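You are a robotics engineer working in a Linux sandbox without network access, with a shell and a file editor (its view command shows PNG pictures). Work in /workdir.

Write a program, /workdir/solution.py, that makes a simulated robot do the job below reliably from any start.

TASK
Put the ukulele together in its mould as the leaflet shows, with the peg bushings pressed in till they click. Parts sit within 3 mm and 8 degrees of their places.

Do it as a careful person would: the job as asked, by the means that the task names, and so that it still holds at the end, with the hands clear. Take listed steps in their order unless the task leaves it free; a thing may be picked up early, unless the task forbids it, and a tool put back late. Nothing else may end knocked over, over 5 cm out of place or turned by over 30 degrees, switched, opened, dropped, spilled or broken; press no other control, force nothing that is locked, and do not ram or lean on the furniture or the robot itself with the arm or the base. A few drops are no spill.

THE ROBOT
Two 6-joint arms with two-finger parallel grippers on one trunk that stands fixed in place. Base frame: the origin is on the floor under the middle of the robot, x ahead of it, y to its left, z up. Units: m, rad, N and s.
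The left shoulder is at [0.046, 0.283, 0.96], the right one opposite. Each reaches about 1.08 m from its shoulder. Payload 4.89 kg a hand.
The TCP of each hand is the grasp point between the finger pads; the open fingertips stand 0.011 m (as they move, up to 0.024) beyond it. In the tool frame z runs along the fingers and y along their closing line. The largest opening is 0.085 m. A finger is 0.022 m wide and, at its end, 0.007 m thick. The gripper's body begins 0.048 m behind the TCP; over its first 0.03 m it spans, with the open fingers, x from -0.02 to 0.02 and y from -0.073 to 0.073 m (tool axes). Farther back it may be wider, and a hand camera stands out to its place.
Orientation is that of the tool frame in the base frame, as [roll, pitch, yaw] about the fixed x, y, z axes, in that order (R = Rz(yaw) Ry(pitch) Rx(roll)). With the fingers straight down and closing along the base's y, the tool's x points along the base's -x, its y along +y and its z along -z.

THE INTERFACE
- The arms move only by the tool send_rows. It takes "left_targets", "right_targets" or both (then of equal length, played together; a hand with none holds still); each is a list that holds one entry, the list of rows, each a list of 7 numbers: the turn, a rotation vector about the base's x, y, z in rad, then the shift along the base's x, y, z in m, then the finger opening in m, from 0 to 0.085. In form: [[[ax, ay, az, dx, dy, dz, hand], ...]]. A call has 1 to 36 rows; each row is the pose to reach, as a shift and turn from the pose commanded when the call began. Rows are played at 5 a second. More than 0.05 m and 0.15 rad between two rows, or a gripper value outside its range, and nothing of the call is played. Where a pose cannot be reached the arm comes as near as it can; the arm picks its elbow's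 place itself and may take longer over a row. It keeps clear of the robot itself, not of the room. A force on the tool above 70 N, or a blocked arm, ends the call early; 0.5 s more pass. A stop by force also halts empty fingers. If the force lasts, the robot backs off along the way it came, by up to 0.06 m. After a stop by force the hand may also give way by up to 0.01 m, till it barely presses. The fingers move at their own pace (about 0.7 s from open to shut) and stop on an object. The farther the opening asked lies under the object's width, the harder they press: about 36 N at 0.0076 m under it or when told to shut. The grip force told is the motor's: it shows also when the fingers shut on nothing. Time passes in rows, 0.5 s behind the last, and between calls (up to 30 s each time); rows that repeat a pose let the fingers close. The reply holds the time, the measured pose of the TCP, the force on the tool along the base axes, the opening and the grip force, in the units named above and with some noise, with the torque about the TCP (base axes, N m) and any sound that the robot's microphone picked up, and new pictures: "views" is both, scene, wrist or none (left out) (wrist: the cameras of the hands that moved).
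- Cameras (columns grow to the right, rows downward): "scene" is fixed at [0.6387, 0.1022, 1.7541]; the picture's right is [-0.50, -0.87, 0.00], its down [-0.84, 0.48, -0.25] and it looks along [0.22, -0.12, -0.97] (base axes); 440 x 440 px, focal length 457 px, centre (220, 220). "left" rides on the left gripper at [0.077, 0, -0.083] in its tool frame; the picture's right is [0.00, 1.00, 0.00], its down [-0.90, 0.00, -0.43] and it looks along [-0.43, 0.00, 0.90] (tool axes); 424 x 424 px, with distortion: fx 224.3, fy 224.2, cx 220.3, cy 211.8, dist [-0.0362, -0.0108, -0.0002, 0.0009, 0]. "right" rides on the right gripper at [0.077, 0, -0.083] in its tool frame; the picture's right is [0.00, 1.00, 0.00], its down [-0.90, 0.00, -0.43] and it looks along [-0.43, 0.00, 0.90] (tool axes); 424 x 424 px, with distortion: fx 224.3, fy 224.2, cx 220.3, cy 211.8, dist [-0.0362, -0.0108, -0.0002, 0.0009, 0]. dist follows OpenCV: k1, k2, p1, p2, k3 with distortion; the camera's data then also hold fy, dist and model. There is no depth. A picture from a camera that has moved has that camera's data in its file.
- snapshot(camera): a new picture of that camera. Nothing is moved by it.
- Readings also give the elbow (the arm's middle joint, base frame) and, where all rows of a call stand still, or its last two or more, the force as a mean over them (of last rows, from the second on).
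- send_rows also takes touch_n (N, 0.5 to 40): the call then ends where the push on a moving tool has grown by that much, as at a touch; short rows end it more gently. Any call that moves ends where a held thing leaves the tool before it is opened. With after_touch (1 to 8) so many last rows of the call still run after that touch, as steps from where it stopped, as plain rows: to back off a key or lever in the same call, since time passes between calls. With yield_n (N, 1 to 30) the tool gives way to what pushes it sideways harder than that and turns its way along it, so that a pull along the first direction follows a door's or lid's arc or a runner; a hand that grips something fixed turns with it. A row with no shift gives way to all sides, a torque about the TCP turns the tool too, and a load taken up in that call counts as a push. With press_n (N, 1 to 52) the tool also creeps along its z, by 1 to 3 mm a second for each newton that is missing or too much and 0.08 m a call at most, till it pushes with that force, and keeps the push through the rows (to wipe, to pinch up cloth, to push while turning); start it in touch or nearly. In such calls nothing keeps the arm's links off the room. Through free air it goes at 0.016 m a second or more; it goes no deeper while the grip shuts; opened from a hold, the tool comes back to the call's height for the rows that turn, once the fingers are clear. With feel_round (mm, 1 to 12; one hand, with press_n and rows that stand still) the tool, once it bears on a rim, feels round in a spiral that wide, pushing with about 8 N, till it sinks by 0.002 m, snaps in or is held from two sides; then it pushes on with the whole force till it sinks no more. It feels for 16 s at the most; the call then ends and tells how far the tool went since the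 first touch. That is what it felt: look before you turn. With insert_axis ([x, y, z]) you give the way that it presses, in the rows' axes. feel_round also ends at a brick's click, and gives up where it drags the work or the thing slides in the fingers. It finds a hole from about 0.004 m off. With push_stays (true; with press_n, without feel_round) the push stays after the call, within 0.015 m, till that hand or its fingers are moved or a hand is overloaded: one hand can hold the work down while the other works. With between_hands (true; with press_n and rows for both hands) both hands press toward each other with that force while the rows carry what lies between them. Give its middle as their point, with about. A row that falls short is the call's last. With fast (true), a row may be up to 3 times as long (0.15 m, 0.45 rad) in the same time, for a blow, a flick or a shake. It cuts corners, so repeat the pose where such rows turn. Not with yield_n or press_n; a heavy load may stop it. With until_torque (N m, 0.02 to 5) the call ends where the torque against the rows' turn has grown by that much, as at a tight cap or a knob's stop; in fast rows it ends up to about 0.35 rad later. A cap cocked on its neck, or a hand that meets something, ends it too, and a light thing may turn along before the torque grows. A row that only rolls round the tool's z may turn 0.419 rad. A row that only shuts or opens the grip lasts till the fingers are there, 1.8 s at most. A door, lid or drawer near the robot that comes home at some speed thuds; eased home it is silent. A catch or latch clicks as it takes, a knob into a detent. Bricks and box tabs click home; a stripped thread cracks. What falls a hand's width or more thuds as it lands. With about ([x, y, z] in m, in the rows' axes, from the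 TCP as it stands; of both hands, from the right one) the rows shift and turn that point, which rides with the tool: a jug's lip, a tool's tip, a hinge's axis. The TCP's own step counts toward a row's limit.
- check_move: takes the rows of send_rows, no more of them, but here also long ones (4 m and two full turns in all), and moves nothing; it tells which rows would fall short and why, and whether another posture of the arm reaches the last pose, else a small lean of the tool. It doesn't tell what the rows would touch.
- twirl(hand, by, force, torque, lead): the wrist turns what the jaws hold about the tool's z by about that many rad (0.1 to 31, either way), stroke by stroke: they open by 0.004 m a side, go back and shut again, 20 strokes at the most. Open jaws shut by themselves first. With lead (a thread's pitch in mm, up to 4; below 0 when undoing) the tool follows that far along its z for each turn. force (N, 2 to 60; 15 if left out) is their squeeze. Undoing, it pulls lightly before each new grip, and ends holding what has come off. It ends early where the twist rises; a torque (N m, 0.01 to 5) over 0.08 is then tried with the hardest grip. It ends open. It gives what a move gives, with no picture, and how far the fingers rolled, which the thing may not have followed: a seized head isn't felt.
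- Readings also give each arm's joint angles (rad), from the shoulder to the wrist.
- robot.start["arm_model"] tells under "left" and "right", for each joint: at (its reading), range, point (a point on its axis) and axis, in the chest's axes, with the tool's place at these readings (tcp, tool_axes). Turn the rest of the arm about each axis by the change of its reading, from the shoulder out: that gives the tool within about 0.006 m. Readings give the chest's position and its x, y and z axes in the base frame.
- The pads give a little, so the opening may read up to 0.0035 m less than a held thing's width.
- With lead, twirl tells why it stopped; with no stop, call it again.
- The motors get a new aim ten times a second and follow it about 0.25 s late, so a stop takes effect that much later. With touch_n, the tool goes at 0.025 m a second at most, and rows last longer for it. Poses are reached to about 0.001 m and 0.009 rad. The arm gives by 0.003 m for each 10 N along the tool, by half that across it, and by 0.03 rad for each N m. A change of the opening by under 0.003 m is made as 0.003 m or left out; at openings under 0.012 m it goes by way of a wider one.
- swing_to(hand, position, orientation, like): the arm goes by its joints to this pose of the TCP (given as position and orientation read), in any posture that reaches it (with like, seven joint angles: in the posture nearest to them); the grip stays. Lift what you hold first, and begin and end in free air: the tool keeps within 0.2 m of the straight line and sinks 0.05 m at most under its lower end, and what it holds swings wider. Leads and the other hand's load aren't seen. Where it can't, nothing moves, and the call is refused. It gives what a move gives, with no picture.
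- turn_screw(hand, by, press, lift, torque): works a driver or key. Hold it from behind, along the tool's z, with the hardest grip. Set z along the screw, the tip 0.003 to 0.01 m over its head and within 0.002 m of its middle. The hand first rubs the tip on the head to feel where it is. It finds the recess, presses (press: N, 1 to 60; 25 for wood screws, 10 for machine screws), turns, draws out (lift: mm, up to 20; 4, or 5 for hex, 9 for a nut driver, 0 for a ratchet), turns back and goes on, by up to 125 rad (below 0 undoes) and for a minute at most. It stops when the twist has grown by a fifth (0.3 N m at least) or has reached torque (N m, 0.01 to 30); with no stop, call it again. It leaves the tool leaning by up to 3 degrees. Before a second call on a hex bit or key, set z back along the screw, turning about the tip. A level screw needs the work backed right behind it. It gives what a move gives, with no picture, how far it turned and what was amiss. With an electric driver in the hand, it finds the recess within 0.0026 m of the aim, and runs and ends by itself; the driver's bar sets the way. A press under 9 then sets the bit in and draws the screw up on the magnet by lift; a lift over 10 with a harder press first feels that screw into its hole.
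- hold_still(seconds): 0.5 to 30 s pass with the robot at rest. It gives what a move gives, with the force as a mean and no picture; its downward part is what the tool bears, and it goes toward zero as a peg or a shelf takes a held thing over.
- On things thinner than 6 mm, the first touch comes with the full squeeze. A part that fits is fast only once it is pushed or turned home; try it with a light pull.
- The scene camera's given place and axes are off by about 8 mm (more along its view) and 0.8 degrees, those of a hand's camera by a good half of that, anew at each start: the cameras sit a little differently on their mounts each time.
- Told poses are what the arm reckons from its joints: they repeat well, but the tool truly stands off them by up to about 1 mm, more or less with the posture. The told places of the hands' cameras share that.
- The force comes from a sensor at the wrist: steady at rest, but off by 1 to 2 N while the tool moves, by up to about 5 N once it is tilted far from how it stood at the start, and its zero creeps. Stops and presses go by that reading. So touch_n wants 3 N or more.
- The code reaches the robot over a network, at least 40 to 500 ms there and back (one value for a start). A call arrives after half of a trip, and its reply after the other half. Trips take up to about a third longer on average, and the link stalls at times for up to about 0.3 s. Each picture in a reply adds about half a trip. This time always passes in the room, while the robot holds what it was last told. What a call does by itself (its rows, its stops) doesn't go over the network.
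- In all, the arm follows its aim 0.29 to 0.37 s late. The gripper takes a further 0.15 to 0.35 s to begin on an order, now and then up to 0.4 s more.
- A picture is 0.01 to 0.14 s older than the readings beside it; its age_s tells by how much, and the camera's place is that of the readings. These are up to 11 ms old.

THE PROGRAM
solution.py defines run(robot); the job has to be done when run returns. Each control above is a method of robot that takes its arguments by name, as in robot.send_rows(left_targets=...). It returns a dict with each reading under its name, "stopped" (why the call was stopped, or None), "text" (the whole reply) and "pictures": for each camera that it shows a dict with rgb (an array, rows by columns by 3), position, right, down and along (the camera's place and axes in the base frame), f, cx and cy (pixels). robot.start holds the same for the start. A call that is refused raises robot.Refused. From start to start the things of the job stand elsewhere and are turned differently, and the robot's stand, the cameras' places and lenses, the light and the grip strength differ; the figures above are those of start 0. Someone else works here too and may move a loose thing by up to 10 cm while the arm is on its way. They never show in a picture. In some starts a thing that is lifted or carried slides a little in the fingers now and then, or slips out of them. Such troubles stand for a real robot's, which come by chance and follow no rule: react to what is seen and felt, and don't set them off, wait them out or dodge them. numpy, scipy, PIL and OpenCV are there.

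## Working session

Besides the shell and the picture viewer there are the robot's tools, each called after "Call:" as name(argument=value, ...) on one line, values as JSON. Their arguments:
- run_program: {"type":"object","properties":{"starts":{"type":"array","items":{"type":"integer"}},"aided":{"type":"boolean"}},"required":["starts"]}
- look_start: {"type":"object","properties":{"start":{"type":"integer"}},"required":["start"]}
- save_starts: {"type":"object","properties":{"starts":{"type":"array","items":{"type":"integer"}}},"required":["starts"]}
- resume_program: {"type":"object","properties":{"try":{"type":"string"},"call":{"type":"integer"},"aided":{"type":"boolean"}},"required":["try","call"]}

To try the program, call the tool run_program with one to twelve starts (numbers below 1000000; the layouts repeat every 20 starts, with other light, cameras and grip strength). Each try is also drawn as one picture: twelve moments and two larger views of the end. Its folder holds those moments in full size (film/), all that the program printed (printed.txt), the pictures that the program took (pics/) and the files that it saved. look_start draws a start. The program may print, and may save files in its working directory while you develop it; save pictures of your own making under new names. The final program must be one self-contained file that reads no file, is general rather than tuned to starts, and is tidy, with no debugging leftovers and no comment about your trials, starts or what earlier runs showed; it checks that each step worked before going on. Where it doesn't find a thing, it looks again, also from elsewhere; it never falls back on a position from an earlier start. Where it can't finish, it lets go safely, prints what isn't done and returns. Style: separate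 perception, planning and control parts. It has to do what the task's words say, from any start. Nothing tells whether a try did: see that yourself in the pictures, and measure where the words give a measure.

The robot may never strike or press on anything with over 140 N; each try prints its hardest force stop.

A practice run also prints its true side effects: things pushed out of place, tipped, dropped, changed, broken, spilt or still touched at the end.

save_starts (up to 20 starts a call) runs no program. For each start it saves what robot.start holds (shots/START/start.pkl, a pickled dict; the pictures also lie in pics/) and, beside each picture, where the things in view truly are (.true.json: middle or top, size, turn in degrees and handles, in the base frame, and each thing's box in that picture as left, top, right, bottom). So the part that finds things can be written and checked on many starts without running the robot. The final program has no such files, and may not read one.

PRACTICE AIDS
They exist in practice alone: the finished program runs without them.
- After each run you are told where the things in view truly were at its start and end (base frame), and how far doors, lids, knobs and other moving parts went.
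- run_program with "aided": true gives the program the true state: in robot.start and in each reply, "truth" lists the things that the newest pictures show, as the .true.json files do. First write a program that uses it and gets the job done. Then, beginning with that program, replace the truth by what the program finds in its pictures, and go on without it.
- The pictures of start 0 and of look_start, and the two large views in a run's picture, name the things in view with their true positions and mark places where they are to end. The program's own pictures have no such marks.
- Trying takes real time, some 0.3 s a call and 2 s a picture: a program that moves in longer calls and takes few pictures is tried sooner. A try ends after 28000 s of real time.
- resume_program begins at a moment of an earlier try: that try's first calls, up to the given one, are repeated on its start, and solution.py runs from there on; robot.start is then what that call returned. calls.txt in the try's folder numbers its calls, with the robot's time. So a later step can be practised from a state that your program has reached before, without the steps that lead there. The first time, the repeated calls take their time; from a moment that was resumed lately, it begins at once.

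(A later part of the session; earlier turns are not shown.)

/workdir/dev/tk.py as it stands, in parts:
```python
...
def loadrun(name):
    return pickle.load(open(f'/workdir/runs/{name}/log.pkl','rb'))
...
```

```bash
cd /workdir/dev/src; cat o_grips.py s_arm.py
```

```text
RELEASE_GAP = 6 * MM
STEP_BACK = 0.022


@dataclass
class Grip:
    """A way to hold a part: the pinch and the tool's pose in the part's frame."""
    pinch: Pinch
    tool: Pose

    @property
    def point(self):
        return np.array(self.pinch.point) * MM

    @property
    def width(self):
        return self.pinch.width * MM

    @property
    def awkwardness(self):
        """Low if, with the part upright, the tool stands steeply and the camera looks straight down."""
        sight = unit(self.tool(CAMERA_MOUNT.p) - self.point)
        return (np.arccos(sight[2]) / (20 * DEG)) ** 2 + (np.arccos(-self.tool.R[2, 2]) / (30 * DEG)) ** 2


def closing_lines(pinch):
    if pinch.closing is None:
        return [heading(angle) for angle in np.arange(0, 360, 15) * DEG]
    return [pinch.closing, -pinch.closing]


def pinching(point, R, width, depth):
    """The tool pose that has the point well inside the pads, whose lowest corner is depth under it."""
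    inset = min(depth / (abs(R[2, 0]) + abs(R[2, 2])), FINGER_WIDTH / 2)
    return Pose(point - R @ [-np.sign(R[2, 0]) * (FINGER_WIDTH / 2 - inset), 0, fingertip(width) - inset], R)


def grips_from_above(kind, pose, shallow=1.0):
    """All grips by which the part may be taken as it lies."""
    for pinch in kind.pinches:
        point = pose(np.array(pinch.point) * MM)
        for closing in closing_lines(pinch):
            across = pose.R @ closing
            if abs(across[2]) < 0.2:
                down = unit(across * across[2] - Z)
                for lean in np.arange(-46, 47, 4) * DEG:
                    along = turn(across * lean) @ down
                    R = np.c_[np.cross(across, along), across, along]
                    tool = pinching(point, R, pinch.width * MM, pinch.depth * shallow * MM)
                    yield Grip(pinch, pose.inv @ tool)


def ahead(tool):
    """The level direction that is up in the picture of the tool's camera."""
    return np.cross(Z, tool.R[:, 1])


def stepped_back(tool, rise):
    """The pose from which the camera sees what was between the fingers."""
    return tool.shifted(Z * rise - STEP_BACK * unit(ahead(tool)))


def fits(tool, openings, relief, own, early=0.0):
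    """Whether the fingers clear the relief, and the rest of the hand the part's own relief too."""
    for opening in openings:
        fingers, rest = map(tool, hand_cloud(round(opening / MM)))
        if (relief.clearance(fingers, 1) < 0.4 * MM - early
                or min(relief.clearance(rest, 4), own.clearance(rest, 4)) < 4 * MM):
            return False
    return True


def strain(model, tool, rise):
    """How far the wrist is from its usual spin; infinite if this pose or the view of it is out of reach."""
    if not model.reaches(tool, tool.shifted(Z * rise), stepped_back(tool, rise + 0.01)):
        return np.inf
    return 0.4 * abs(model.posture(tool)[5] + 2.6)


def seats_of(step, host):
    """The poses that the part may take in its host."""
    turns = step.kind.turns or 24
    return [host @ step.seat @ Pose(R=turn(Z * 2 * np.pi * k / turns)) for k in range(turns)]


class Planner:
    """Chooses how a part is held, so that the hand fits both where it lies and where it goes."""

    def __init__(self, bench, thing, step, host):
        self.thing, self.step, self.seats = thing, step, seats_of(step, host)
        self.relief = Relief(bench.floor, bench.pieces(without=thing))
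        self.own = Relief(bench.floor, thing.pieces)
        self.own_seated = Relief(bench.floor, Thing(thing.kind, self.seats[0]).pieces)

    def taking(self, model, grip):
        tool = self.thing.pose @ grip.tool
        cost = strain(model, tool, 0.045)
        openings = (grip.width, grip.width + grip.pinch.gap * MM)
        return cost if cost < np.inf and fits(tool, openings, self.relief, self.own) else np.inf

    def seating(self, model, grip):
        """The cost and the seat for the easiest way to put the part in with this grip."""
        rise = self.step.entry * MM + 0.02
        costs = [strain(model, seat @ grip.tool, rise) for seat in self.seats]
        for k in np.argsort(costs):
            if costs[k] < np.inf and fits(self.seats[k] @ grip.tool, (grip.width, grip.width + RELEASE_GAP),
                                          self.relief, self.own_seated, self.step.early * MM):
                return costs[k], self.seats[k]
        return np.inf, None

    def direct(self, models):
        """The best (side, grip, seat) for one hand alone, or None."""
        for shallow in (1.0, 0.7):
            best, lowest = None, np.inf
            grips = grips_from_above(self.thing.kind, self.thing.pose, shallow)
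            for grip in sorted(grips, key=lambda grip: grip.awkwardness):
                for side, model in models.items():
                    cost = grip.awkwardness + 0.01 * self.thing.kind.pinches.index(grip.pinch)
                    if cost < lowest:
                        cost += self.taking(model, grip)
                    if cost < lowest:
                        effort, seat = self.seating(model, grip)
                        if cost + effort < lowest:
                            best, lowest = (side, grip, seat), cost + effort
            if best:
                return best
        return None


def pinched(grip, tool):
    """The tool's pose in the part's frame once the closing pads have centred and squared the part."""
    R = tool.R
    if grip.pinch.closing is not None:
        R = turn(np.cross(R[:, 1], grip.tool.R[:, 1])) @ R
    lever = tool.inv(grip.point) * (1, 0, 1)
    return Pose(grip.point - R @ lever, R)


# ======================================================================================
# Control
# ======================================================================================

class Trouble(Exception):
    """A step did not go as planned."""


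class Arm:
    """One arm with its gripper and camera."""

    def __init__(self, robot, side):
        self.robot, self.side = robot, side
        self.offset = np.zeros(3)
        self.model = Kinematics(robot.start, side)
        self.read(robot.start)
        self.mount = self.told_mount = self.pose.inv @ told_pose(robot.start["pictures"][side])
        self.aim, self.asked = self.pose, min(self.opening, WIDEST)
        self.dice = np.random.default_rng(0)

    def correct(self, offset):
        """Adds the offset to all readings, so that both arms agree on where things are."""
        self.offset = self.offset + offset
        self.pose, self.aim = self.pose.shifted(offset), self.aim.shifted(offset)

    def read(self, reply):
        R = Rotation.from_euler("xyz", reply[f"{self.side}_orientation"]).as_matrix()
        self.pose = Pose(reply[f"{self.side}_position"] + self.offset, R)
        self.opening = reply[f"{self.side}_gripper_width"]
        self.force = np.array(reply[f"{self.side}_force"])
        self.reply = reply

    def play(self, poses, **options):
        """Sends the poses as rows. Returns why the arm stopped early, or None."""
        for first in range(0, len(poses), 36):
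            part = poses[first:first + 36]
            rows = [[*map(float, turn_vector(pose.R @ self.aim.R.T)), *map(float, pose.p - self.aim.p),
                     float(self.asked)] for pose in part]
            self.read(self.robot.send_rows(**{f"{self.side}_targets": [rows]}, **options))
            stopped = self.reply["stopped"]
            if stopped and "row's line" in stopped:
                way = unit(part[-1].p - self.aim.p)
                self.aim = self.aim.shifted(way * (way @ (self.pose.p - self.aim.p)))
            else:
                self.aim = self.pose if stopped or "press_n" in options else part[-1]
            if stopped:
                return stopped
        return None

    def straight(self, target, pace=0.03):
        swing = turn_vector(target.R @ self.aim.R.T)
        count = int(max(np.linalg.norm(target.p - self.aim.p) / pace, np.linalg.norm(swing) / 0.12)) + 1
        return [Pose(self.aim.p + (target.p - self.aim.p) * part, turn(swing * part) @ self.aim.R)
                for part in np.arange(1, count + 1) / count]

    def move(self, poses, rest=1):
        stopped = self.play(poses + poses[-1:] * rest)
        if stopped:
            raise Trouble(stopped)

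    def go(self, target, pace=0.03):
        self.move(self.straight(target, pace))

    def bulk(self, load=()):
        """Points on the hand, as wide as it is and as it will be, and on what it holds."""
        openings = {round(self.opening / MM), round(max(self.asked, self.opening * bool(len(load))) / MM)}
        return np.concatenate([*(part for opening in openings for part in hand_cloud(opening)),
                               np.reshape(load, (-1, 3))])

    def fly(self, target, relief, load=(), lift=0.0):
        """Goes to the target over everything, after a slow lift; 'load' is what the hand holds."""
        start = self.aim.shifted(Z * lift)
        self.move(self.straight(start, 0.007) * (lift > 0) + safe_route(self.model, relief, start, target, self.bulk(load)))

    def settle(self, target, keys, play, along=None):
        """Brings the keys, points in the tool frame, within play of their places, seen from above.

        The motors stop anywhere within half a millimetre of their aim, so the arm steps aside
        and back till it stops well. With 'along', only the miss in that direction counts.
        """
        counted = np.diag([1.0, 1, 0]) if along is None else np.outer(along, along)
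        for attempt in range(16):
            misses = (self.pose(keys) - target(keys)) @ counted
            allowed = play * (1 + attempt / 16)
            if np.linalg.norm(misses, axis=1).max() < allowed:
                return
            if np.linalg.norm(misses - misses.mean(0), axis=1).max() > 0.55 * allowed:
                spin = -np.sign(self.model.posture(target)[5]) * self.dice.uniform(0.015, 0.03)
                self.move([Pose(target.p, turn(Z * spin) @ target.R), target], rest=0)
            else:
                aim = Pose(target(keys).mean(0) - self.pose.R @ keys.mean(0), self.aim.R)
                aside = heading(self.dice.uniform(0, 2 * np.pi)) if along is None else along * self.dice.choice((-1, 1))
                self.move([aim.shifted(aside * self.dice.uniform(1.5, 2.5) * MM), aim], rest=0)

    def feel(self, step, force=3.0, pace=0.004):
        """Moves by step till the tool meets something. Returns whether it did."""
        stopped = self.play(self.straight(self.aim.shifted(step), pace), touch_n=force)
        if stopped and "as much as was asked" not in stopped:
            raise Trouble(stopped)
        return bool(stopped)

    def fingers(self, opening):
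        self.asked = float(np.clip(opening, 0, WIDEST))
        self.play([self.aim] * 2)

    def look(self):
        shot = self.robot.snapshot(camera=self.side)["pictures"][self.side]
        self.pose = told_pose(shot).shifted(self.offset) @ self.told_mount.inv
        picture = Picture(shot, None, self.pose, self.opening)
        picture.aim(self.mount)
        return picture
```

```bash
cd /workdir/dev; cat src/t_job.py; cat rec.py x3.py build.sh
```

```text
class Lost(Trouble):
    """A part is not where it should be."""


@dataclass
class Hold:
    """A part in a hand."""
    arm: Arm
    thing: Thing
    grip: Grip

    @property
    def pose(self):
        return self.arm.pose @ self.grip.tool.inv

    @property
    def load(self):
        return self.grip.tool.inv(part_cloud(self.thing.kind))


SURVEY = {"left": [(-280, -190), (-270, 10), (-125, 60), (30, 0), (-70, -200)],
          "right": [(190, -190), (175, 10), (55, -10), (50, -215)]}


class Job:
    """The assembly, step by step."""

    def __init__(self, robot):
        self.robot = robot
        self.arms = {side: Arm(robot, side) for side in ("left", "right")}
        self.bench = self.working = self.hold = None

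    # ---- getting about

    def airspace(self):
        """What a hand has to clear in passing; things that are not of the kit count as 6 cm high."""
        return Relief(self.bench.floor + 0.06, self.bench.pieces(without=self.hold and self.hold.thing))

    def park(self, arm):
        spot_below = np.r_[arm.model.base[:2] + (0.55, 0), self.bench.floor + 0.04]
        arm.fly(vantage(arm.model, spot_below, 0.3), self.airspace())

    def use(self, side):
        """Clears the bench for this arm."""
        if self.working not in (None, side):
            self.park(self.arms[self.working])
        self.working = side
        return self.arms[side]

    def view(self, side, point, distance):
        arm = self.use(side)
        arm.fly(vantage(arm.model, point, distance), self.airspace())
        return arm.look()

    def survey(self):
        """Finds the mould, calibrates both hand cameras on it, and finds the parts."""
        scene = self.robot.start["pictures"]["scene"]
        self.bench = Bench(find_mould(Picture(scene, told_pose(scene)))[0])
        pictures = []
        for side, arm in self.arms.items():
            views = [self.view(side, self.bench.mould(np.array([u, v, 25]) * MM), 0.23) for u, v in SURVEY[side]]
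            arm.mount, mould, _ = calibrate(views, self.bench.mould)
            if not pictures:
                self.bench = Bench(mould)
            arm.correct(self.bench.mould.p - mould.p)
            for picture in views:
                picture.tool = picture.tool.shifted(arm.offset)
                picture.aim(arm.mount)
            pictures += views
        self.bench.take_stock(pictures)

    # ---- taking a part

    def look_closely(self, arm, thing, tool):
        """Measures a loose thing once more, from behind the pose that is to take it."""
        relief, pictures = Relief(self.bench.floor, self.bench.pieces()), []
        near = clear_of(relief, stepped_back(tool, 0.015), arm.bulk(), 0.01)
        if thing.kind.radius > 0.05:
            arm.fly(arm.model.in_reach(looking(thing.middle, 0.09 + thing.kind.radius, tool.R)), self.airspace())
            pictures.append(arm.look())
        arm.fly(near, self.airspace())
        pose = relocate(thing, pictures + [arm.look()], self.bench)
        if pose is None:
            raise Lost(f"the {thing.kind.name} has moved")
        thing.pose = pose

    def take(self, arm, thing, grip):
        """Takes a loose thing from above."""
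        arm.asked = min(grip.width + grip.pinch.gap * MM, WIDEST)
        self.look_closely(arm, thing, thing.pose @ grip.tool)
        tool = thing.pose @ grip.tool
        over = Pose(np.r_[tool.p[:2], arm.aim.p[2]], tool.R)
        low = clear_of(Relief(self.bench.floor, self.bench.pieces()), tool, arm.bulk(), 5 * MM)
        arm.move(arm.straight(over, 0.015) + [over, low])
        if arm.feel(tool.p - arm.aim.p, force=4):
            if arm.pose.p[2] > tool.p[2] + 1.5 * MM:
                raise Lost(f"the fingers met something at the {thing.kind.name}")
            arm.go(arm.aim.shifted(Z * 0.7 * MM))
        elif thing.kind.pocket:
            arm.settle(tool, grip.tool.inv(grip.point)[None], 0.25 * MM, along=tool.R[:, 1])
        arm.fingers(0)
        if not grip.width - min(3.5 * MM, grip.width / 2) < arm.opening < grip.width + 2.5 * MM:
            raise Lost(f"the fingers missed the {thing.kind.name}")
        self.hold = Hold(arm, thing, Grip(grip.pinch, pinched(grip, thing.pose.inv @ arm.pose)))

    # ---- putting it in

    def sight(self, step, host, seat):
        """Measures the held part and its host in one picture. Returns the seat."""
        arm, thing, grip = self.hold.arm, self.hold.thing, self.hold.grip
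        picture = arm.look()
        pose = measure_held(picture, thing.kind, self.hold.pose, grip.point)
        if pose is None:
            raise Lost(f"the {thing.kind.name} is not in the fingers")
        self.hold.grip = Grip(grip.pinch, pose.inv @ arm.pose)
        picture.hide(pose, thing.kind.pieces)
        return self.find_seat(picture, step, host, seat, thing)

    def find_seat(self, picture, step, host, seat, thing):
        level = seat.p[2] + step.sunk * MM
        others = [other for other in self.bench.things if other not in (host, thing)]
        cover(picture, others, level)
        shape = step.landmarks or (host.kind.shape if host.kind is MOULD else host.kind.shape.on_any_ground)
        return measure_host(picture, shape, host.pose, seat.p) @ host.pose.inv @ seat

    def insert(self, step, host, seat):
        """Carries the held part over its seat and lowers it in. Returns the seat."""
        arm, thing = self.hold.arm, self.hold.thing
        relief = Relief(self.bench.floor, self.bench.pieces(without=thing))
        hover = (step.entry + 2.5) * MM
        view = clear_of(relief, stepped_back(seat @ self.hold.grip.tool, hover), arm.bulk(self.hold.load), 5 * MM)
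        arm.fly(view, self.airspace(), self.hold.load, lift=0.014)
        seat = self.sight(step, host, seat)
        keys = np.c_[np.array(step.keys) * MM, np.zeros(len(step.keys))]
        for attempt in range(5):
            aside = heading(attempt * 2.4) * 0.4 * MM * (attempt > 0)
            over = (seat @ self.hold.grip.tool).shifted(Z * hover + aside)
            level = Pose(np.r_[over.p[:2], max(arm.aim.p[2], over.p[2])], over.R)
            arm.move(arm.straight(level, 0.015) + [over])
            arm.settle(over, self.hold.grip.tool.inv(keys), step.play * MM)
            arm.feel(-Z * (hover + 1.5 * MM), force=4, pace=0.002)
            gap = (self.hold.pose.p - seat.p)[2]
            if gap < (step.early + 1.5) * MM:
                return seat
            arm.go(arm.aim.shifted(Z * (hover - gap)), 0.008)
        raise Trouble(f"the {thing.kind.name} does not go in")

    def release(self):
        arm = self.hold.arm
        arm.fingers(max(arm.opening + RELEASE_GAP, 0.012))
        self.hold = None

    def press(self, arm, step, seat):
        """Pushes the part home with the lowest edge of the fingertips."""
        press, R = step.press, arm.aim.R
        edge = np.array([-np.sign(R[2, 0]) * (FINGER_WIDTH / 2 - MM), 0, fingertip(press.opening * MM)])
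        home = Pose(seat(Z * press.height * MM) - R @ edge, R)
        over = home.shifted(Z * (step.early + 4) * MM)
        arm.go(Pose(np.r_[arm.aim.p[:2], over.p[2] + 2 * MM], R))
        arm.asked = press.opening * MM
        arm.move([over.shifted(Z * 2 * MM)] * 4 + [over])
        arm.feel(home.p - over.p - Z * (3 + 0.3 * press.force) * MM, force=press.force, pace=0.002)
        arm.go(over)

    def inspect(self, arm, step, host, seat, thing):
        """Looks whether the part sits in its seat."""
        relief = Relief(self.bench.floor, self.bench.pieces())
        above = clear_of(relief, arm.aim, arm.bulk(), 0.012)
        if step.kind.radius > 0.05:
            view = arm.model.in_reach(looking(thing.middle, 0.08 + step.kind.radius, above.R))
        else:
            view = stepped_back(above, 0)
        view = clear_of(relief, view, arm.bulk(), 0.012)
        arm.move(arm.straight(above, 0.015) + [above] + arm.model.route(above, view))
        picture = arm.look()
        cover(picture, [other for other in self.bench.things if other is not thing], seat(step.kind.corners)[:, 2].max())
        pose = measure_seated(picture, step, seat)
        picture.hide(seat, step.kind.pieces)
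        seat = self.find_seat(picture, step, host, seat, thing)
        if pose is None or np.linalg.norm(pose(step.kind.corners) - seat(step.kind.corners), axis=1).max() > 2.5 * MM:
            raise Lost(f"the {step.kind.name} is not in its place")
        thing.pose = pose

    def do(self, step):
        host, thing = self.bench.of_kind(step.host, True)[0], self.bench.of_kind(step.kind, False)[0]
        plan = Planner(self.bench, thing, step, host.pose).direct({side: arm.model for side, arm in self.arms.items()})
        side, grip, seat = plan
        arm = self.use(side)
        self.take(arm, thing, grip)
        seat = self.insert(step, host, seat)
        self.release()
        thing.pose, thing.seated = seat, True
        if step.press:
            self.press(arm, step, seat)
        self.inspect(arm, step, host, seat, thing)


# ---- dev: recorder, state, overlays
import pickle, time, traceback, os, sys
from PIL import Image, ImageDraw
np.set_printoptions(suppress=True, linewidth=200, precision=2)
class Recorder:
    def __init__(self, robot, base=0):
        self.robot, self.start, self.Refused, self.log, self.base, self.t = robot, robot.start, robot.Refused, [], base, 0
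    def __getattr__(self, name):
        def call(**kw):
            reply = getattr(self.robot, name)(**kw)
            self.log.append((name, kw, reply)); self.t = reply.get('t', self.t)
            extra = [l for l in reply['text'].split('\n') if not l.startswith(('t:', 'left', 'right', 'chest')) and l.strip()]
            extra = [l for l in extra if 'as much as was asked' not in l and 'picture' not in l.lower()]
            if extra and name != 'snapshot': say('   !', ' '.join(extra)[:300])
            return reply
        return call
    @property
    def n(self): return self.base + len(self.log)
    def save(self):
        pickle.dump((self.start, self.log), open('log.pkl', 'wb'))
OUT = []
def say(*a):
    line = ' '.join(str(x) for x in a); OUT.append(line); open('trace.txt', 'a').write(line + '\n')
KINDS = {k.name: k for k in Bench.SEARCH_ORDER + [MOULD]}
def pack(o):
    if isinstance(o, Kind): return ('#kind', o.name)
    if isinstance(o, Recorder): return ('#robot',)
    if type(o).__name__ in ('Pose', 'Arm', 'Kinematics', 'Bench', 'Thing', 'Job'):
        return ('#obj', type(o).__name__, {k: pack(v) for k, v in o.__dict__.items() if k not in ('reply', 'hold')})
    if isinstance(o, dict): return {k: pack(v) for k, v in o.items()}
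    if isinstance(o, list): return [pack(v) for v in o]
    return o
def unpack(o, robot):
    if isinstance(o, tuple) and o and isinstance(o[0], str) and o[0].startswith('#'):
        if o[0] == '#kind': return KINDS[o[1]]
        if o[0] == '#robot': return robot
        x = object.__new__(globals()[o[1]]); x.hold = None
        x.__dict__.update({k: unpack(v, robot) for k, v in o[2].items()}); return x
    if isinstance(o, dict): return {k: unpack(v, robot) for k, v in o.items()}
    if isinstance(o, list): return [unpack(v, robot) for v in o]
    return o
FITS = []
def overlay_image(pic, shape, pose, size=330):
    placed = pic.camera.inv @ pose; e = shape(placed.inv.p); al = pic.pixels(placed(e.point))
    al = al[np.all((al > 0) & (al < 424), 1)]
    e = e.only(pic.shows(pic.pixels(placed(e.point)))); at = np.zeros((0, 2)); ok = []
    if len(e.point):
        at, n = pic.normals(e, placed); off, w = pic.find_edges(at, n, e.tint, 1.5); ok = (abs(off) < .8) & (w > .2)
    if not len(al): al = np.array([[0, 0], [423, 423.]])
    c, r = (al.min(0) + al.max(0)) / 2, max(np.ptp(al, axis=0).max() / 2 + 8, 26); s = size / (2 * r)
    M = np.array([[s, 0, size / 2 - s * c[0]], [0, s, size / 2 - s * c[1]]])
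    o = cv2.warpAffine(pic.rgb, M, (size, size), flags=cv2.INTER_CUBIC)
    im = Image.fromarray((255 * (np.clip(o, 0, 255) / 255) ** .7).astype(np.uint8)); d = ImageDraw.Draw(im)
    for p, k in zip(at @ M[:, :2].T + M[:, 2], ok): d.ellipse([p[0] - 1, p[1] - 1, p[0] + 1, p[1] + 1], fill=(0, 255, 255) if k else (255, 0, 255))
    return im
_refit = refit
def refit(shape, pose, pivot, pictures, prior, spans=(4, 2.5, 1.5, 1.5), start=None):
    out, fit = _refit(shape, pose, pivot, pictures, prior, spans, start)
    who = sys._getframe(1).f_code.co_name
    if who.startswith(('measure', 'relocate')):
        say('  ', who, fit.values * 1e3, 'sd', fit.spread * 1e3, 'm%.2f n%d' % (fit.match, fit.seen))
        for pic in pictures:
            im = overlay_image(pic, shape, out); ImageDraw.Draw(im).text((2, 2), '%s %.2f' % (who, fit.match), fill='yellow'); FITS.append(im)
    return out, fit
def flush(name):
    if FITS:
        M = Image.new('RGB', (330 * min(len(FITS), 5), 330 * ((len(FITS) + 4) // 5)))
        for k, im in enumerate(FITS): M.paste(im, (330 * (k % 5), 330 * (k // 5)))
        M.save(name + '.png'); FITS.clear()
_feel, _settle, _fingers = Arm.feel, Arm.settle, Arm.fingers
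def feel(self, step, force=3.0, pace=0.004):
    p = self.pose; r = _feel(self, step, force, pace)
    say('   feel', force, 'asked %.1f' % (step[2] * 1e3), 'went', (self.pose.p - p.p) * 1e3, r, 'F', self.force, 'w', self.opening); return r
def settle(self, target, keys, play, along=None):
    n = self.robot.n; _settle(self, target, keys, play, along)
    say('   settle', self.robot.n - n, ((self.pose(keys) - target(keys)) * 1e3).ravel())
def fingers(self, opening):
    _fingers(self, opening); say('   fingers', round(opening * 1e3, 1), self.opening * 1e3, 'F', self.force)
Arm.feel, Arm.settle, Arm.fingers = feel, settle, fingers
def begin(robot, state=None):
    robot = Recorder(robot)
    if state:
        n, o = pickle.load(open(state, 'rb')); robot.base = n
        return robot, unpack(o, robot)
    job = Job(robot); job.survey()
    say('missing', [k.name for k in Bench.SEARCH_ORDER if job.bench.missing(k)])
    return robot, job
def checkpoint(robot, job, k):
    pickle.dump((robot.n, pack(job)), open('state%02d.pkl' % k, 'wb'))
STATE = None; FIRST = 2; LAST = 20
def run(robot):
    try:
        robot, job = begin(robot, STATE)
        for k, step in list(enumerate(leaflet()))[FIRST:LAST]:
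            checkpoint(robot, job, k); say('STEP', k, step.kind.name, 'call', robot.n, 't', robot.t)
            try:
                job.do(step)
            except Trouble as e:
                say('TROUBLE', e); print('TROUBLE', k, e)
                arm = job.arms[job.working]
                if job.hold is None and not isinstance(e, Lost) or 'place' not in str(e): break
            finally:
                flush('fit%02d' % k)
    except Exception:
        traceback.print_exc()
    robot.save()
#!/bin/bash
# build.sh [experiment.py] : concatenates src into solution.py; an experiment file replaces run()
cd /workdir/dev; if [ -n "$1" ]; then cat src/*.py rec.py "$@"; else cat src/*.py; fi > ../solution.py; python -m py_compile ../solution.py && rm -rf ../__pycache__; wc -l ../solution.py
```

View /workdir/runs/012_start22/fit03.png

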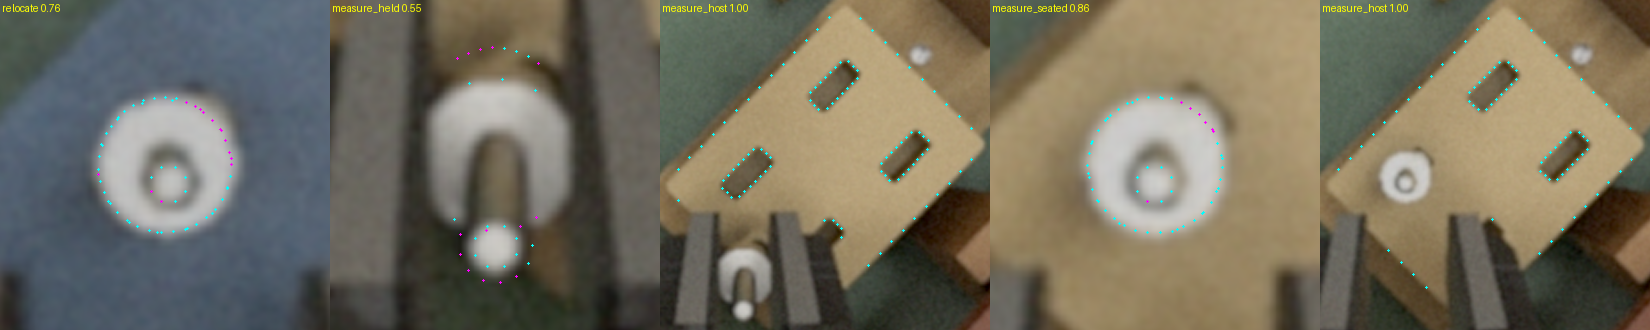

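View /workdir/runs/012_start22/fit02.png

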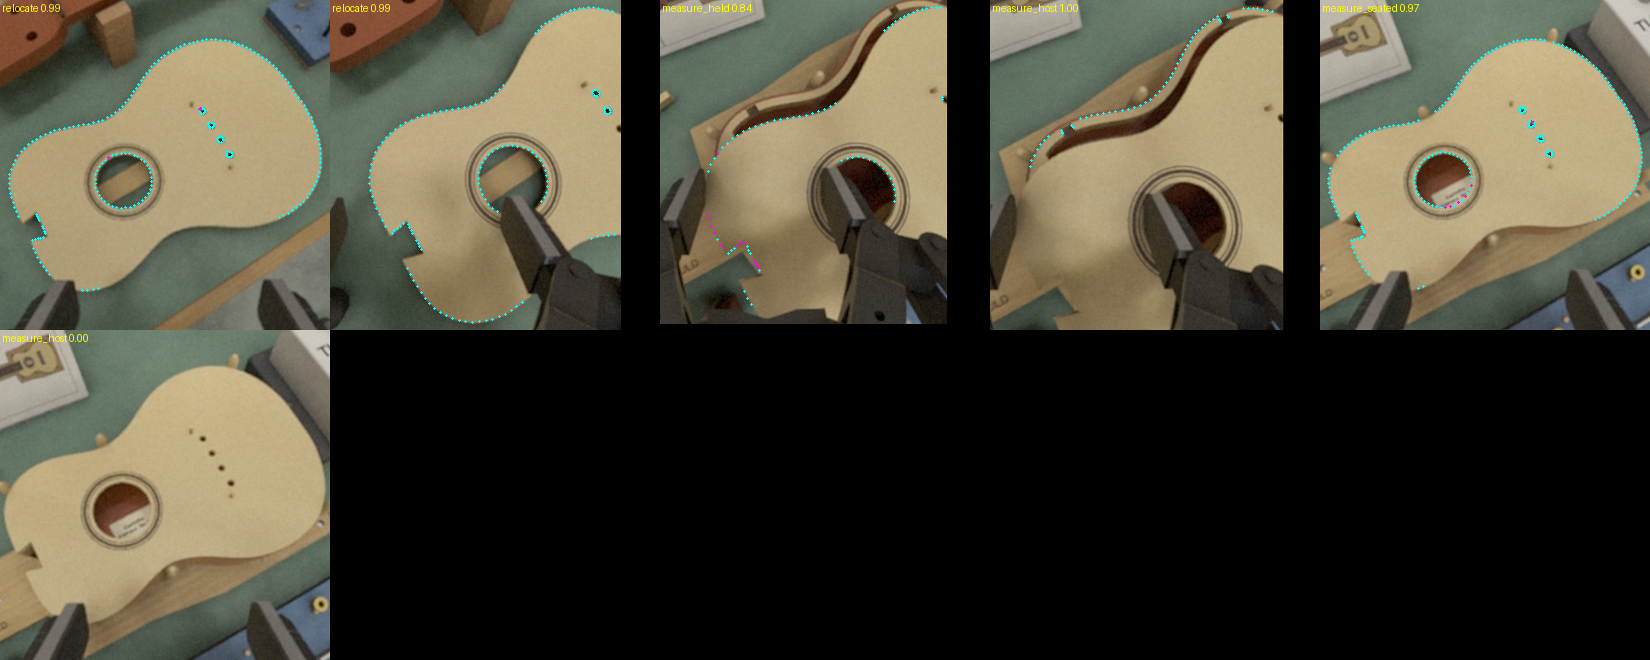

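```bash
cd /workdir; cat dev/tk.py; ls runs/012_start22/pics | head -50; cat runs/012_start37/calls.txt | tail -12
```

```text
# dev toolkit
import sys,os,pickle,glob
for f in sorted(glob.glob('/workdir/dev/src/*.py')): exec(compile(open(f).read(),f,'exec'))
from PIL import Image,ImageDraw
np.set_printoptions(suppress=True,linewidth=200,precision=2)
def told(pic):
    u,_,v=np.linalg.svd(np.array([pic['right'],pic['down'],pic['along']]).T); return Pose(pic['position'],u@v)
def overlay(pic,items,scale=4,pad=15,size=None,gamma=.8):
    """items: (shape, placed in camera frame)"""
    A=[]
    for shape,placed in items:
        e=shape(placed.inv.p); e=e.only(pic.shows(pic.pixels(placed(e.point))))
        if len(e.point)==0: continue
        at,n=pic.normals(e,placed); off,w=pic.find_edges(at,n,e.tint,1.5); A.append((at,(abs(off)<.8)&(w>.2)))
    at=np.concatenate([a for a,_ in A]) if A else np.array([[0,0],[423,423.]]); ok=np.concatenate([a for _,a in A]) if A else np.zeros(2,bool)
    lo=np.maximum(at.min(0)-pad,0).astype(int); hi=np.minimum(at.max(0)+pad,pic.rgb.shape[0]).astype(int)
    if size: scale=size/(hi-lo).max()
    im=Image.fromarray((255*(pic.rgb/255)**gamma).astype(np.uint8)).crop((*lo,*hi)); im=im.resize((int(im.width*scale),int(im.height*scale)),Image.BICUBIC); d=ImageDraw.Draw(im)
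    for p,o in zip((at-lo+.5)*scale,ok): d.ellipse([p[0]-1,p[1]-1,p[0]+1,p[1]+1],fill=(0,255,255) if o else (255,0,255))
    return im
def tile(ims,out,W=1320,names=None):
    x=y=h=0; pos=[]
    for i in ims:
        if x+i.width>W and x>0: x=0;y+=h;h=0
        pos.append((x,y)); x+=i.width; h=max(h,i.height)
    M=Image.new('RGB',(W,y+h))
    for k,(i,p) in enumerate(zip(ims,pos)):
        M.paste(i,p)
        if names: ImageDraw.Draw(M).text((p[0]+2,p[1]+2),str(names[k]),fill=(255,255,0))
    M.save(f'/workdir/v/{out}.png')
def survey():
    G=pickle.load(open('/workdir/dev/g2.pkl','rb')); P={}
    for s,fn in {'0':'004_start0','21':'010_start21','0b':'005_start0'}.items():
        for e in pickle.load(open(f'/workdir/runs/{fn}/log.pkl','rb')):
            m=CAMERA_MOUNT.nudged(G['mounts'][s.rstrip('b'),e['hand']]); t=told(e['pic'])@CAMERA_MOUNT.inv; n=(s,e['name'])
            if n in G['cams']: t=Pose(*G['cams'][n])@m.inv
            P[s+e['name']]=Picture(e['pic'],t@m,t,e['w'])
    return P,{k:Pose(*v) for k,v in G['poses'].items()}
def zoom(p,point,mm=30,size=330,gamma=.7,marks=()):
    c=p.project(np.array(point,float)); r=mm*MM*p.focal[0]/p.camera.inv(np.array(point,float))[2]; s=size/(2*r)
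    M=np.array([[s,0,size/2-s*c[0]],[0,s,size/2-s*c[1]]]); o=cv2.warpAffine(p.rgb,M,(size,size),flags=cv2.INTER_CUBIC)
    im=Image.fromarray((255*(np.clip(o,0,255)/255)**gamma).astype(np.uint8)); d=ImageDraw.Draw(im)
    for shape,pose in marks:
        e=shape(pose.inv(p.camera.p))
        if len(e.point):
            for u in p.project(pose(e.point))@M[:,:2].T+M[:,2]: d.ellipse([u[0]-.8,u[1]-.8,u[0]+.8,u[1]+.8],fill='cyan')
    return im
def orthoview(p,pose,z,u0,u1,v0,v1,res=.1,step=5,gamma=.6,plane='xy'):
    U,V=np.meshgrid(np.arange(u0,u1,res),np.arange(v0,v1,res)); P=pose(np.stack([U,V,0*U+z] if plane=='xy' else [U,0*U+z,-V] if plane=='xz' else [0*U+z,U,-V],-1)*MM)
    o=cv2.remap(p.rgb,p.project(P).astype(np.float32),None,cv2.INTER_CUBIC)
    im=Image.fromarray((255*(np.clip(o,0,255)/255)**gamma).astype(np.uint8)); d=ImageDraw.Draw(im)
    for u in range(-300,300,step):
        d.text(((u-u0)/res-8,14),str(u),fill='yellow'); d.text((0,(u-v0)/res-5),str(u),fill='yellow')
        for v in range(-100,100,step):
            x,y=(u-u0)/res,(v-v0)/res; d.line([x-2,y,x+2,y],fill='cyan'); d.line([x,y-2,x,y+2],fill='cyan')
    return im
def dimfit(make,D,inst,sig={},psig=(1,1,.1,1,1,1),spans=(3,2,1.5,1.5),hide=True):
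    """inst: [(pose,[pictures])]; fits dims and poses by nearest model point"""
    keys=list(D); n=len(keys); v=np.zeros(n+6*len(inst)); s=np.r_[[sig.get(k,2.) for k in keys],np.tile(psig,len(inst))]
    dd=lambda v:{k:D[k]+v[i] for i,k in enumerate(keys)}; po=lambda v,i:inst[i][0].nudged(v[n+6*i:n+6*i+6]*MM)
    def model(S,v,i,p):
        pl=p.camera.inv@po(v,i); e=S(pl.inv.p); return e,*p.normals(e,pl)
    for span in spans:
        S=make(type('g',(),dd(v))); obs=[]
        for i,(_,ps) in enumerate(inst):
            for p in ps:
                if hide: p.clear[:]=1; p.hide(p.tool,hand_pieces(p.opening))
                e,at,nm=model(S,v,i,p); ok=p.shows(at)
                if ok.any(): off,w=p.find_edges(at[ok],nm[ok],e.tint[ok],span); obs.append((i,p,at[ok],nm[ok],off,w))
        def res(v,only=None):
            S=make(type('g',(),dd(v))); out=[]
            for i,p,at,nm,off,w in obs:
                if only is not None and i!=only: out.append(0*off); continue
                e,a2,n2=model(S,v,i,p); j=(((at[:,None]-a2)**2).sum(2)+20*(1-nm@n2.T)).argmin(1); out.append(np.sum((a2[j]-at)*unit(n2[j]+nm),1))
            return np.concatenate(out)
        J=np.array([np.clip(res(v+np.eye(len(v))[k]*.1,None if k<n else (k-n)//6)/.1,-4,4) for k in range(len(v))]).T; R=np.concatenate([o[4] for o in obs]); W=np.concatenate([o[5] for o in obs]); dv=0*v
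        for j in range(6):
            r=R-J@dv; t=W/(1+(r/((1 if j<2 else .35)*span))**2)**2/.4**2; H=J.T@(J*t[:,None])+np.diag(s**-2.); dv=np.linalg.solve(H,J.T@(t*R)-v/s**2)
        v+=dv
    sd=np.sqrt(np.diag(np.linalg.inv(H))); print(' '.join(f'{k}={x:.2f}({e:.2f})' for (k,x),e in zip(dd(v).items(),sd)),'match',np.mean((abs(r)<.8)&(W>.2)).round(2))
    return make(type('g',(),dd(v))),[po(v,i) for i in range(len(inst))]
def loadrun(name):
    return pickle.load(open(f'/workdir/runs/{name}/log.pkl','rb'))
def surveyset(name):
    """calibrated survey pictures of a run (cached)"""
    start,log=loadrun(name); P={'left':[],'right':[]}; w={s:start[s+'_gripper_width'] for s in P}
    for m,kw,r in log:
        if m=='snapshot':
            s=kw['camera']; tm=Arm(type('r',(),dict(start=start)),s).told_mount; d=r['pictures'][s]; P[s].append(Picture(d,None,told_pose(d)@tm.inv,w[s]))
    fn=f'/workdir/runs/{name}/cal.pkl'
    if not os.path.exists(fn):
        d=start['pictures']['scene']; mould=find_mould(Picture(d,told_pose(d)))[0]; C={}
        for s in P:
            m,mould,fit=calibrate(P[s][:5],mould); C[s]=(m.p,m.R,mould.p,mould.R); print(name,s,fit.values[:6]*1e3,fit.match)
        pickle.dump(C,open(fn,'wb'))
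    C=pickle.load(open(fn,'rb')); mould=Pose(*C['left'][2:])
    for s in P:
        for p in P[s]: p.tool=p.tool.shifted(mould.p-C[s][2]); p.aim(Pose(*C[s][:2]))
    return P['left']+P['right'],mould
000_left.json
000_left.png
000_right.json
000_right.png
000_scene.json
000_scene.png
003_left.json
003_left.png
005_left.json
005_left.png
007_left.json
007_left.png
010_left.json
010_left.png
012_left.json
012_left.png
017_right.json
017_right.png
019_right.json
019_right.png
021_right.json
021_right.png
024_right.json
024_right.png
028_left.json
028_left.png
031_left.json
031_left.png
038_left.json
038_left.png
049_left.json
049_left.png
051_left.json
051_left.png
058_left.json
058_left.png
098_left.json
098_left.png
102_left.json
102_left.png
116_left.json
116_left.png
17 29.6 s snapshot
18 31.8 s send_rows
19 31.9 s snapshot
20 51.0 s send_rows
21 53.5 s send_rows
22 53.6 s snapshot
23 56.8 s send_rows
24 56.9 s snapshot
25 58.8 s send_rows
26 59.9 s send_rows
27 62.0 s send_rows
28 67.0 s send_rows
```

View /workdir/runs/012_start37/film.png

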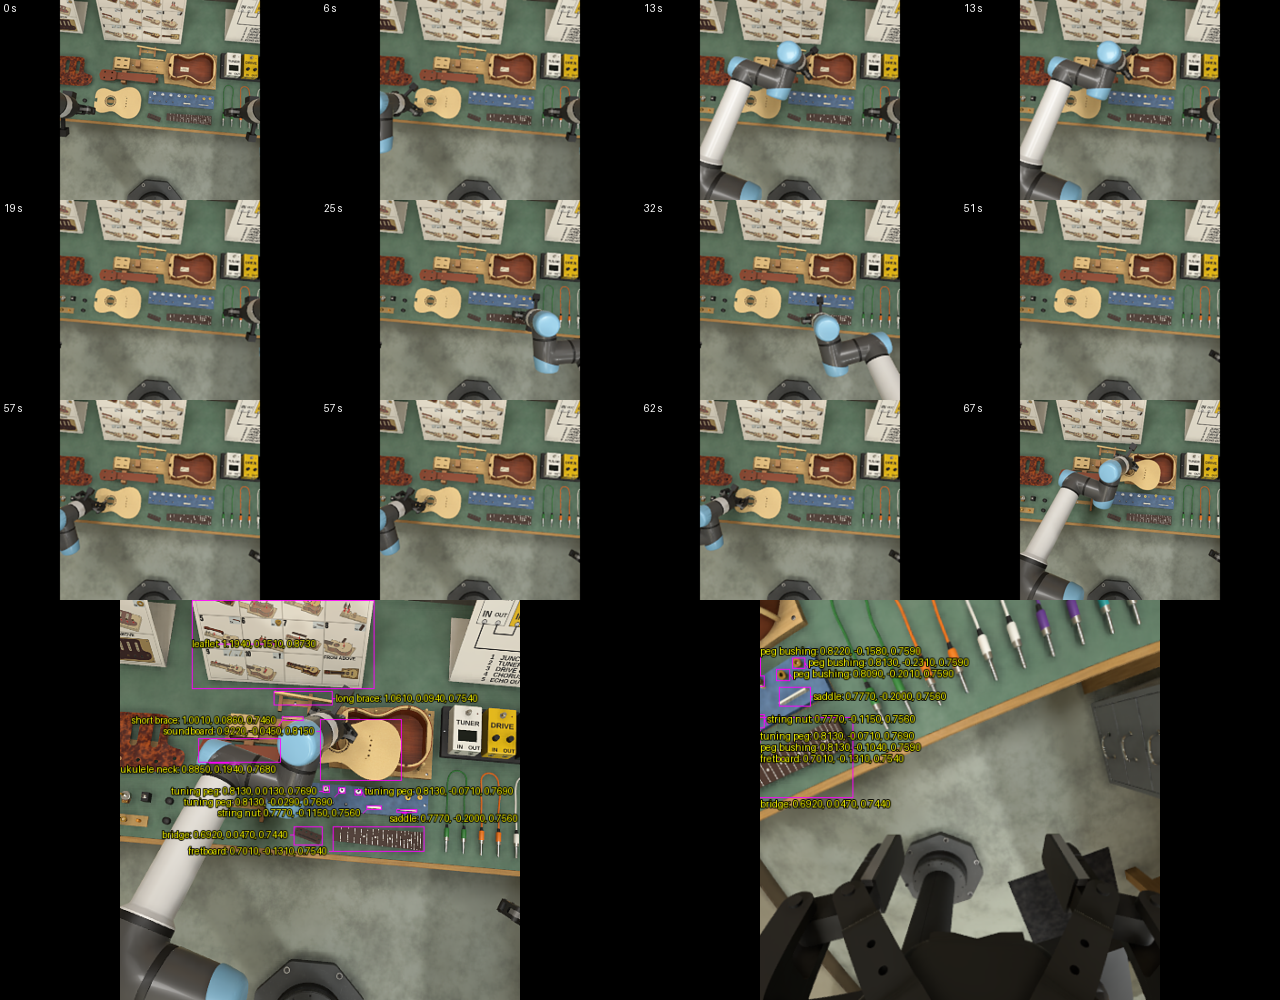

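```bash
cd /workdir/dev; cat > q1.py <<'E'
from tk import *
for name in ('012_start37','012_start22'):
    start,log=loadrun(name)
    for i,(m,kw,r) in enumerate(log[19:34]):
        if m=='send_rows':
            rows=np.array((kw.get('left_targets') or kw.get('right_targets'))[0])
            print(name,i+20,len(rows),'t',r['t'],r['left_position'],r['left_orientation'],r['left_force'],r['left_torque'],r['left_gripper_width'],r['left_gripper_force'],r['stopped'])
            if len(rows)>15 and i>4: print(np.round(rows,3))
E
python q1.py
```

```text
012_start37 20 12 t 51.0 [0.5549, 0.4424, 0.9845] [3.142, -0.171, -0.382] [-0.9, 0.4, -0.8] [-0.06, -0.14, 0.0] 0.0852 0.0 None
012_start37 21 8 t 53.5 [0.6662, 0.2894, 0.8365] [-3.14, -0.591, -0.499] [-0.3, 0.0, -1.4] [-0.03, -0.13, 0.01] 0.0804 0.1 None
012_start37 23 12 t 56.8 [0.7632, 0.3373, 0.7851] [-3.14, -0.591, -0.499] [0.2, 0.4, -1.0] [-0.05, -0.05, -0.03] 0.0804 0.1 None
012_start37 25 5 t 58.8 [0.7823, 0.3268, 0.7767] [-3.14, -0.591, -0.499] [-1.2, 0.9, -1.9] [-0.14, -0.28, -0.03] 0.0804 0.2 None
012_start37 26 2 t 59.9 [0.7823, 0.3268, 0.7708] [-3.14, -0.591, -0.499] [-0.5, -0.3, -1.6] [0.0, -0.18, 0.04] 0.0804 0.1 None
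012_start37 27 2 t 62.0 [0.7823, 0.3269, 0.7711] [-3.138, -0.591, -0.501] [-0.8, -0.5, 0.8] [0.01, -0.22, 0.06] 0.0664 31.8 None
012_start37 28 23 t 67.0 [0.961, -0.0062, 0.8705] [3.138, -0.586, -0.496] [-1.3, 0.4, -1.4] [-0.05, -0.24, 0.03] 0.0 25.6 stopped in row 19 (left hand): the held thing left the tool; the commanded pose is now the measured one
[[ 0.    0.    0.    0.    0.    0.01  0.  ]
 [ 0.    0.    0.    0.    0.    0.01  0.  ]
 [ 0.    0.    0.    0.    0.    0.01  0.  ]
 [ 0.   -0.   -0.    0.   -0.    0.04  0.  ]
 [ 0.   -0.   -0.    0.   -0.    0.08  0.  ]
 [ 0.   -0.   -0.    0.   -0.    0.1   0.  ]
 [ 0.   -0.   -0.    0.   -0.    0.1   0.  ]
 [ 0.    0.   -0.    0.01 -0.01  0.1   0.  ]
 [ 0.    0.01 -0.    0.03 -0.03  0.1   0.  ]
 [ 0.01  0.01 -0.    0.05 -0.06  0.1   0.  ]
 [ 0.01  0.01 -0.    0.07 -0.09  0.1   0.  ]
 [ 0.01  0.01 -0.    0.09 -0.12  0.1   0.  ]
 [ 0.01  0.01 -0.    0.11 -0.15  0.1   0.  ]
 [ 0.01  0.01 -0.    0.13 -0.18  0.1   0.  ]
 [ 0.01  0.01 -0.    0.14 -0.22  0.1   0.  ]
 [ 0.01  0.01 -0.    0.16 -0.26  0.1   0.  ]
 [ 0.01  0.01  0.    0.17 -0.29  0.1   0.  ]
 [ 0.    0.01  0.    0.18 -0.33  0.1   0.  ]
 [ 0.    0.    0.    0.18 -0.35  0.1   0.  ]
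 [ 0.    0.    0.    0.18 -0.35  0.1   0.  ]
 [ 0.    0.    0.    0.18 -0.35  0.08  0.  ]
 [ 0.    0.    0.    0.18 -0.35  0.07  0.  ]
 [ 0.    0.    0.    0.18 -0.35  0.07  0.  ]]
012_start22 20 12 t 50.7 [0.555, 0.4424, 0.9845] [3.142, -0.171, -0.384] [0.9, -0.6, 0.5] [0.11, 0.12, 0.04] 0.0852 0.1 None
012_start22 21 8 t 53.1 [0.6656, 0.2946, 0.8364] [-3.138, -0.594, -0.564] [1.3, -0.5, 0.4] [0.1, 0.16, 0.07] 0.0804 0.1 None
012_start22 23 12 t 56.5 [0.7647, 0.3367, 0.7853] [-3.138, -0.594, -0.564] [1.7, -0.7, 0.6] [0.15, 0.21, 0.08] 0.0804 0.1 None
012_start22 25 5 t 58.5 [0.7834, 0.3251, 0.7767] [-3.138, -0.594, -0.564] [1.6, -0.6, 0.7] [0.12, 0.2, 0.07] 0.0804 0.0 None
012_start22 26 2 t 59.7 [0.7834, 0.3251, 0.77] [-3.138, -0.594, -0.564] [0.7, -1.0, 1.0] [0.19, 0.1, 0.13] 0.0804 0.1 None
012_start22 27 2 t 62.1 [0.7834, 0.3251, 0.7701] [-3.136, -0.594, -0.566] [1.0, -0.7, 0.9] [0.17, 0.12, 0.11] 0.0668 37.2 None
012_start22 28 23 t 67.5 [0.9663, -0.027, 0.8374] [-3.137, -0.595, -0.504] [1.5, -1.6, 0.3] [0.27, 0.18, 0.15] 0.0668 37.7 None
[[ 0.    0.    0.    0.    0.    0.01  0.  ]
 [ 0.    0.    0.    0.    0.    0.01  0.  ]
 [ 0.    0.    0.    0.    0.    0.01  0.  ]
 [-0.   -0.   -0.    0.    0.    0.04  0.  ]
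 [ 0.   -0.   -0.    0.    0.    0.08  0.  ]
 [ 0.   -0.   -0.    0.    0.    0.1   0.  ]
 [ 0.   -0.   -0.    0.    0.    0.1   0.  ]
 [ 0.    0.    0.    0.01 -0.01  0.1   0.  ]
 [ 0.01  0.01  0.01  0.03 -0.03  0.1   0.  ]
 [ 0.01  0.01  0.01  0.05 -0.06  0.1   0.  ]
 [ 0.01  0.01  0.02  0.07 -0.09  0.1   0.  ]
 [ 0.01  0.01  0.02  0.09 -0.12  0.1   0.  ]
 [ 0.01  0.01  0.03  0.11 -0.15  0.1   0.  ]
 [ 0.01  0.01  0.03  0.13 -0.18  0.1   0.  ]
 [ 0.01  0.01  0.04  0.14 -0.21  0.1   0.  ]
 [ 0.01  0.01  0.05  0.16 -0.25  0.1   0.  ]
 [ 0.01  0.01  0.05  0.17 -0.29  0.1   0.  ]
 [ 0.    0.    0.06  0.18 -0.33  0.1   0.  ]
 [ 0.   -0.    0.06  0.18 -0.35  0.1   0.  ]
 [ 0.   -0.    0.06  0.18 -0.35  0.1   0.  ]
 [ 0.   -0.    0.06  0.18 -0.35  0.08  0.  ]
 [ 0.   -0.    0.06  0.18 -0.35  0.07  0.  ]
 [ 0.   -0.    0.06  0.18 -0.35  0.07  0.  ]]
012_start22 30 4 t 69.3 [0.9865, -0.0375, 0.835] [-3.137, -0.595, -0.504] [1.1, -0.4, -0.5] [0.1, 0.09, 0.09] 0.0668 37.4 None
012_start22 31 2 t 70.4 [0.9862, -0.0377, 0.8347] [-3.137, -0.593, -0.494] [0.9, -0.1, -0.3] [0.07, 0.06, 0.07] 0.0668 37.4 None
012_start22 32 2 t 71.6 [0.9863, -0.0376, 0.8346] [-3.135, -0.593, -0.497] [1.3, -0.6, 0.0] [0.13, 0.13, 0.09] 0.0668 37.6 None
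012_start22 33 2 t 72.7 [0.9863, -0.0376, 0.8345] [-3.135, -0.593, -0.499] [1.3, -0.7, -0.2] [0.14, 0.12, 0.1] 0.0668 37.6 None
012_start22 34 2 t 73.9 [0.9859, -0.0381, 0.8354] [-3.134, -0.595, -0.5] [2.1, -0.7, 0.0] [0.15, 0.23, 0.05] 0.0668 37.6 None
```

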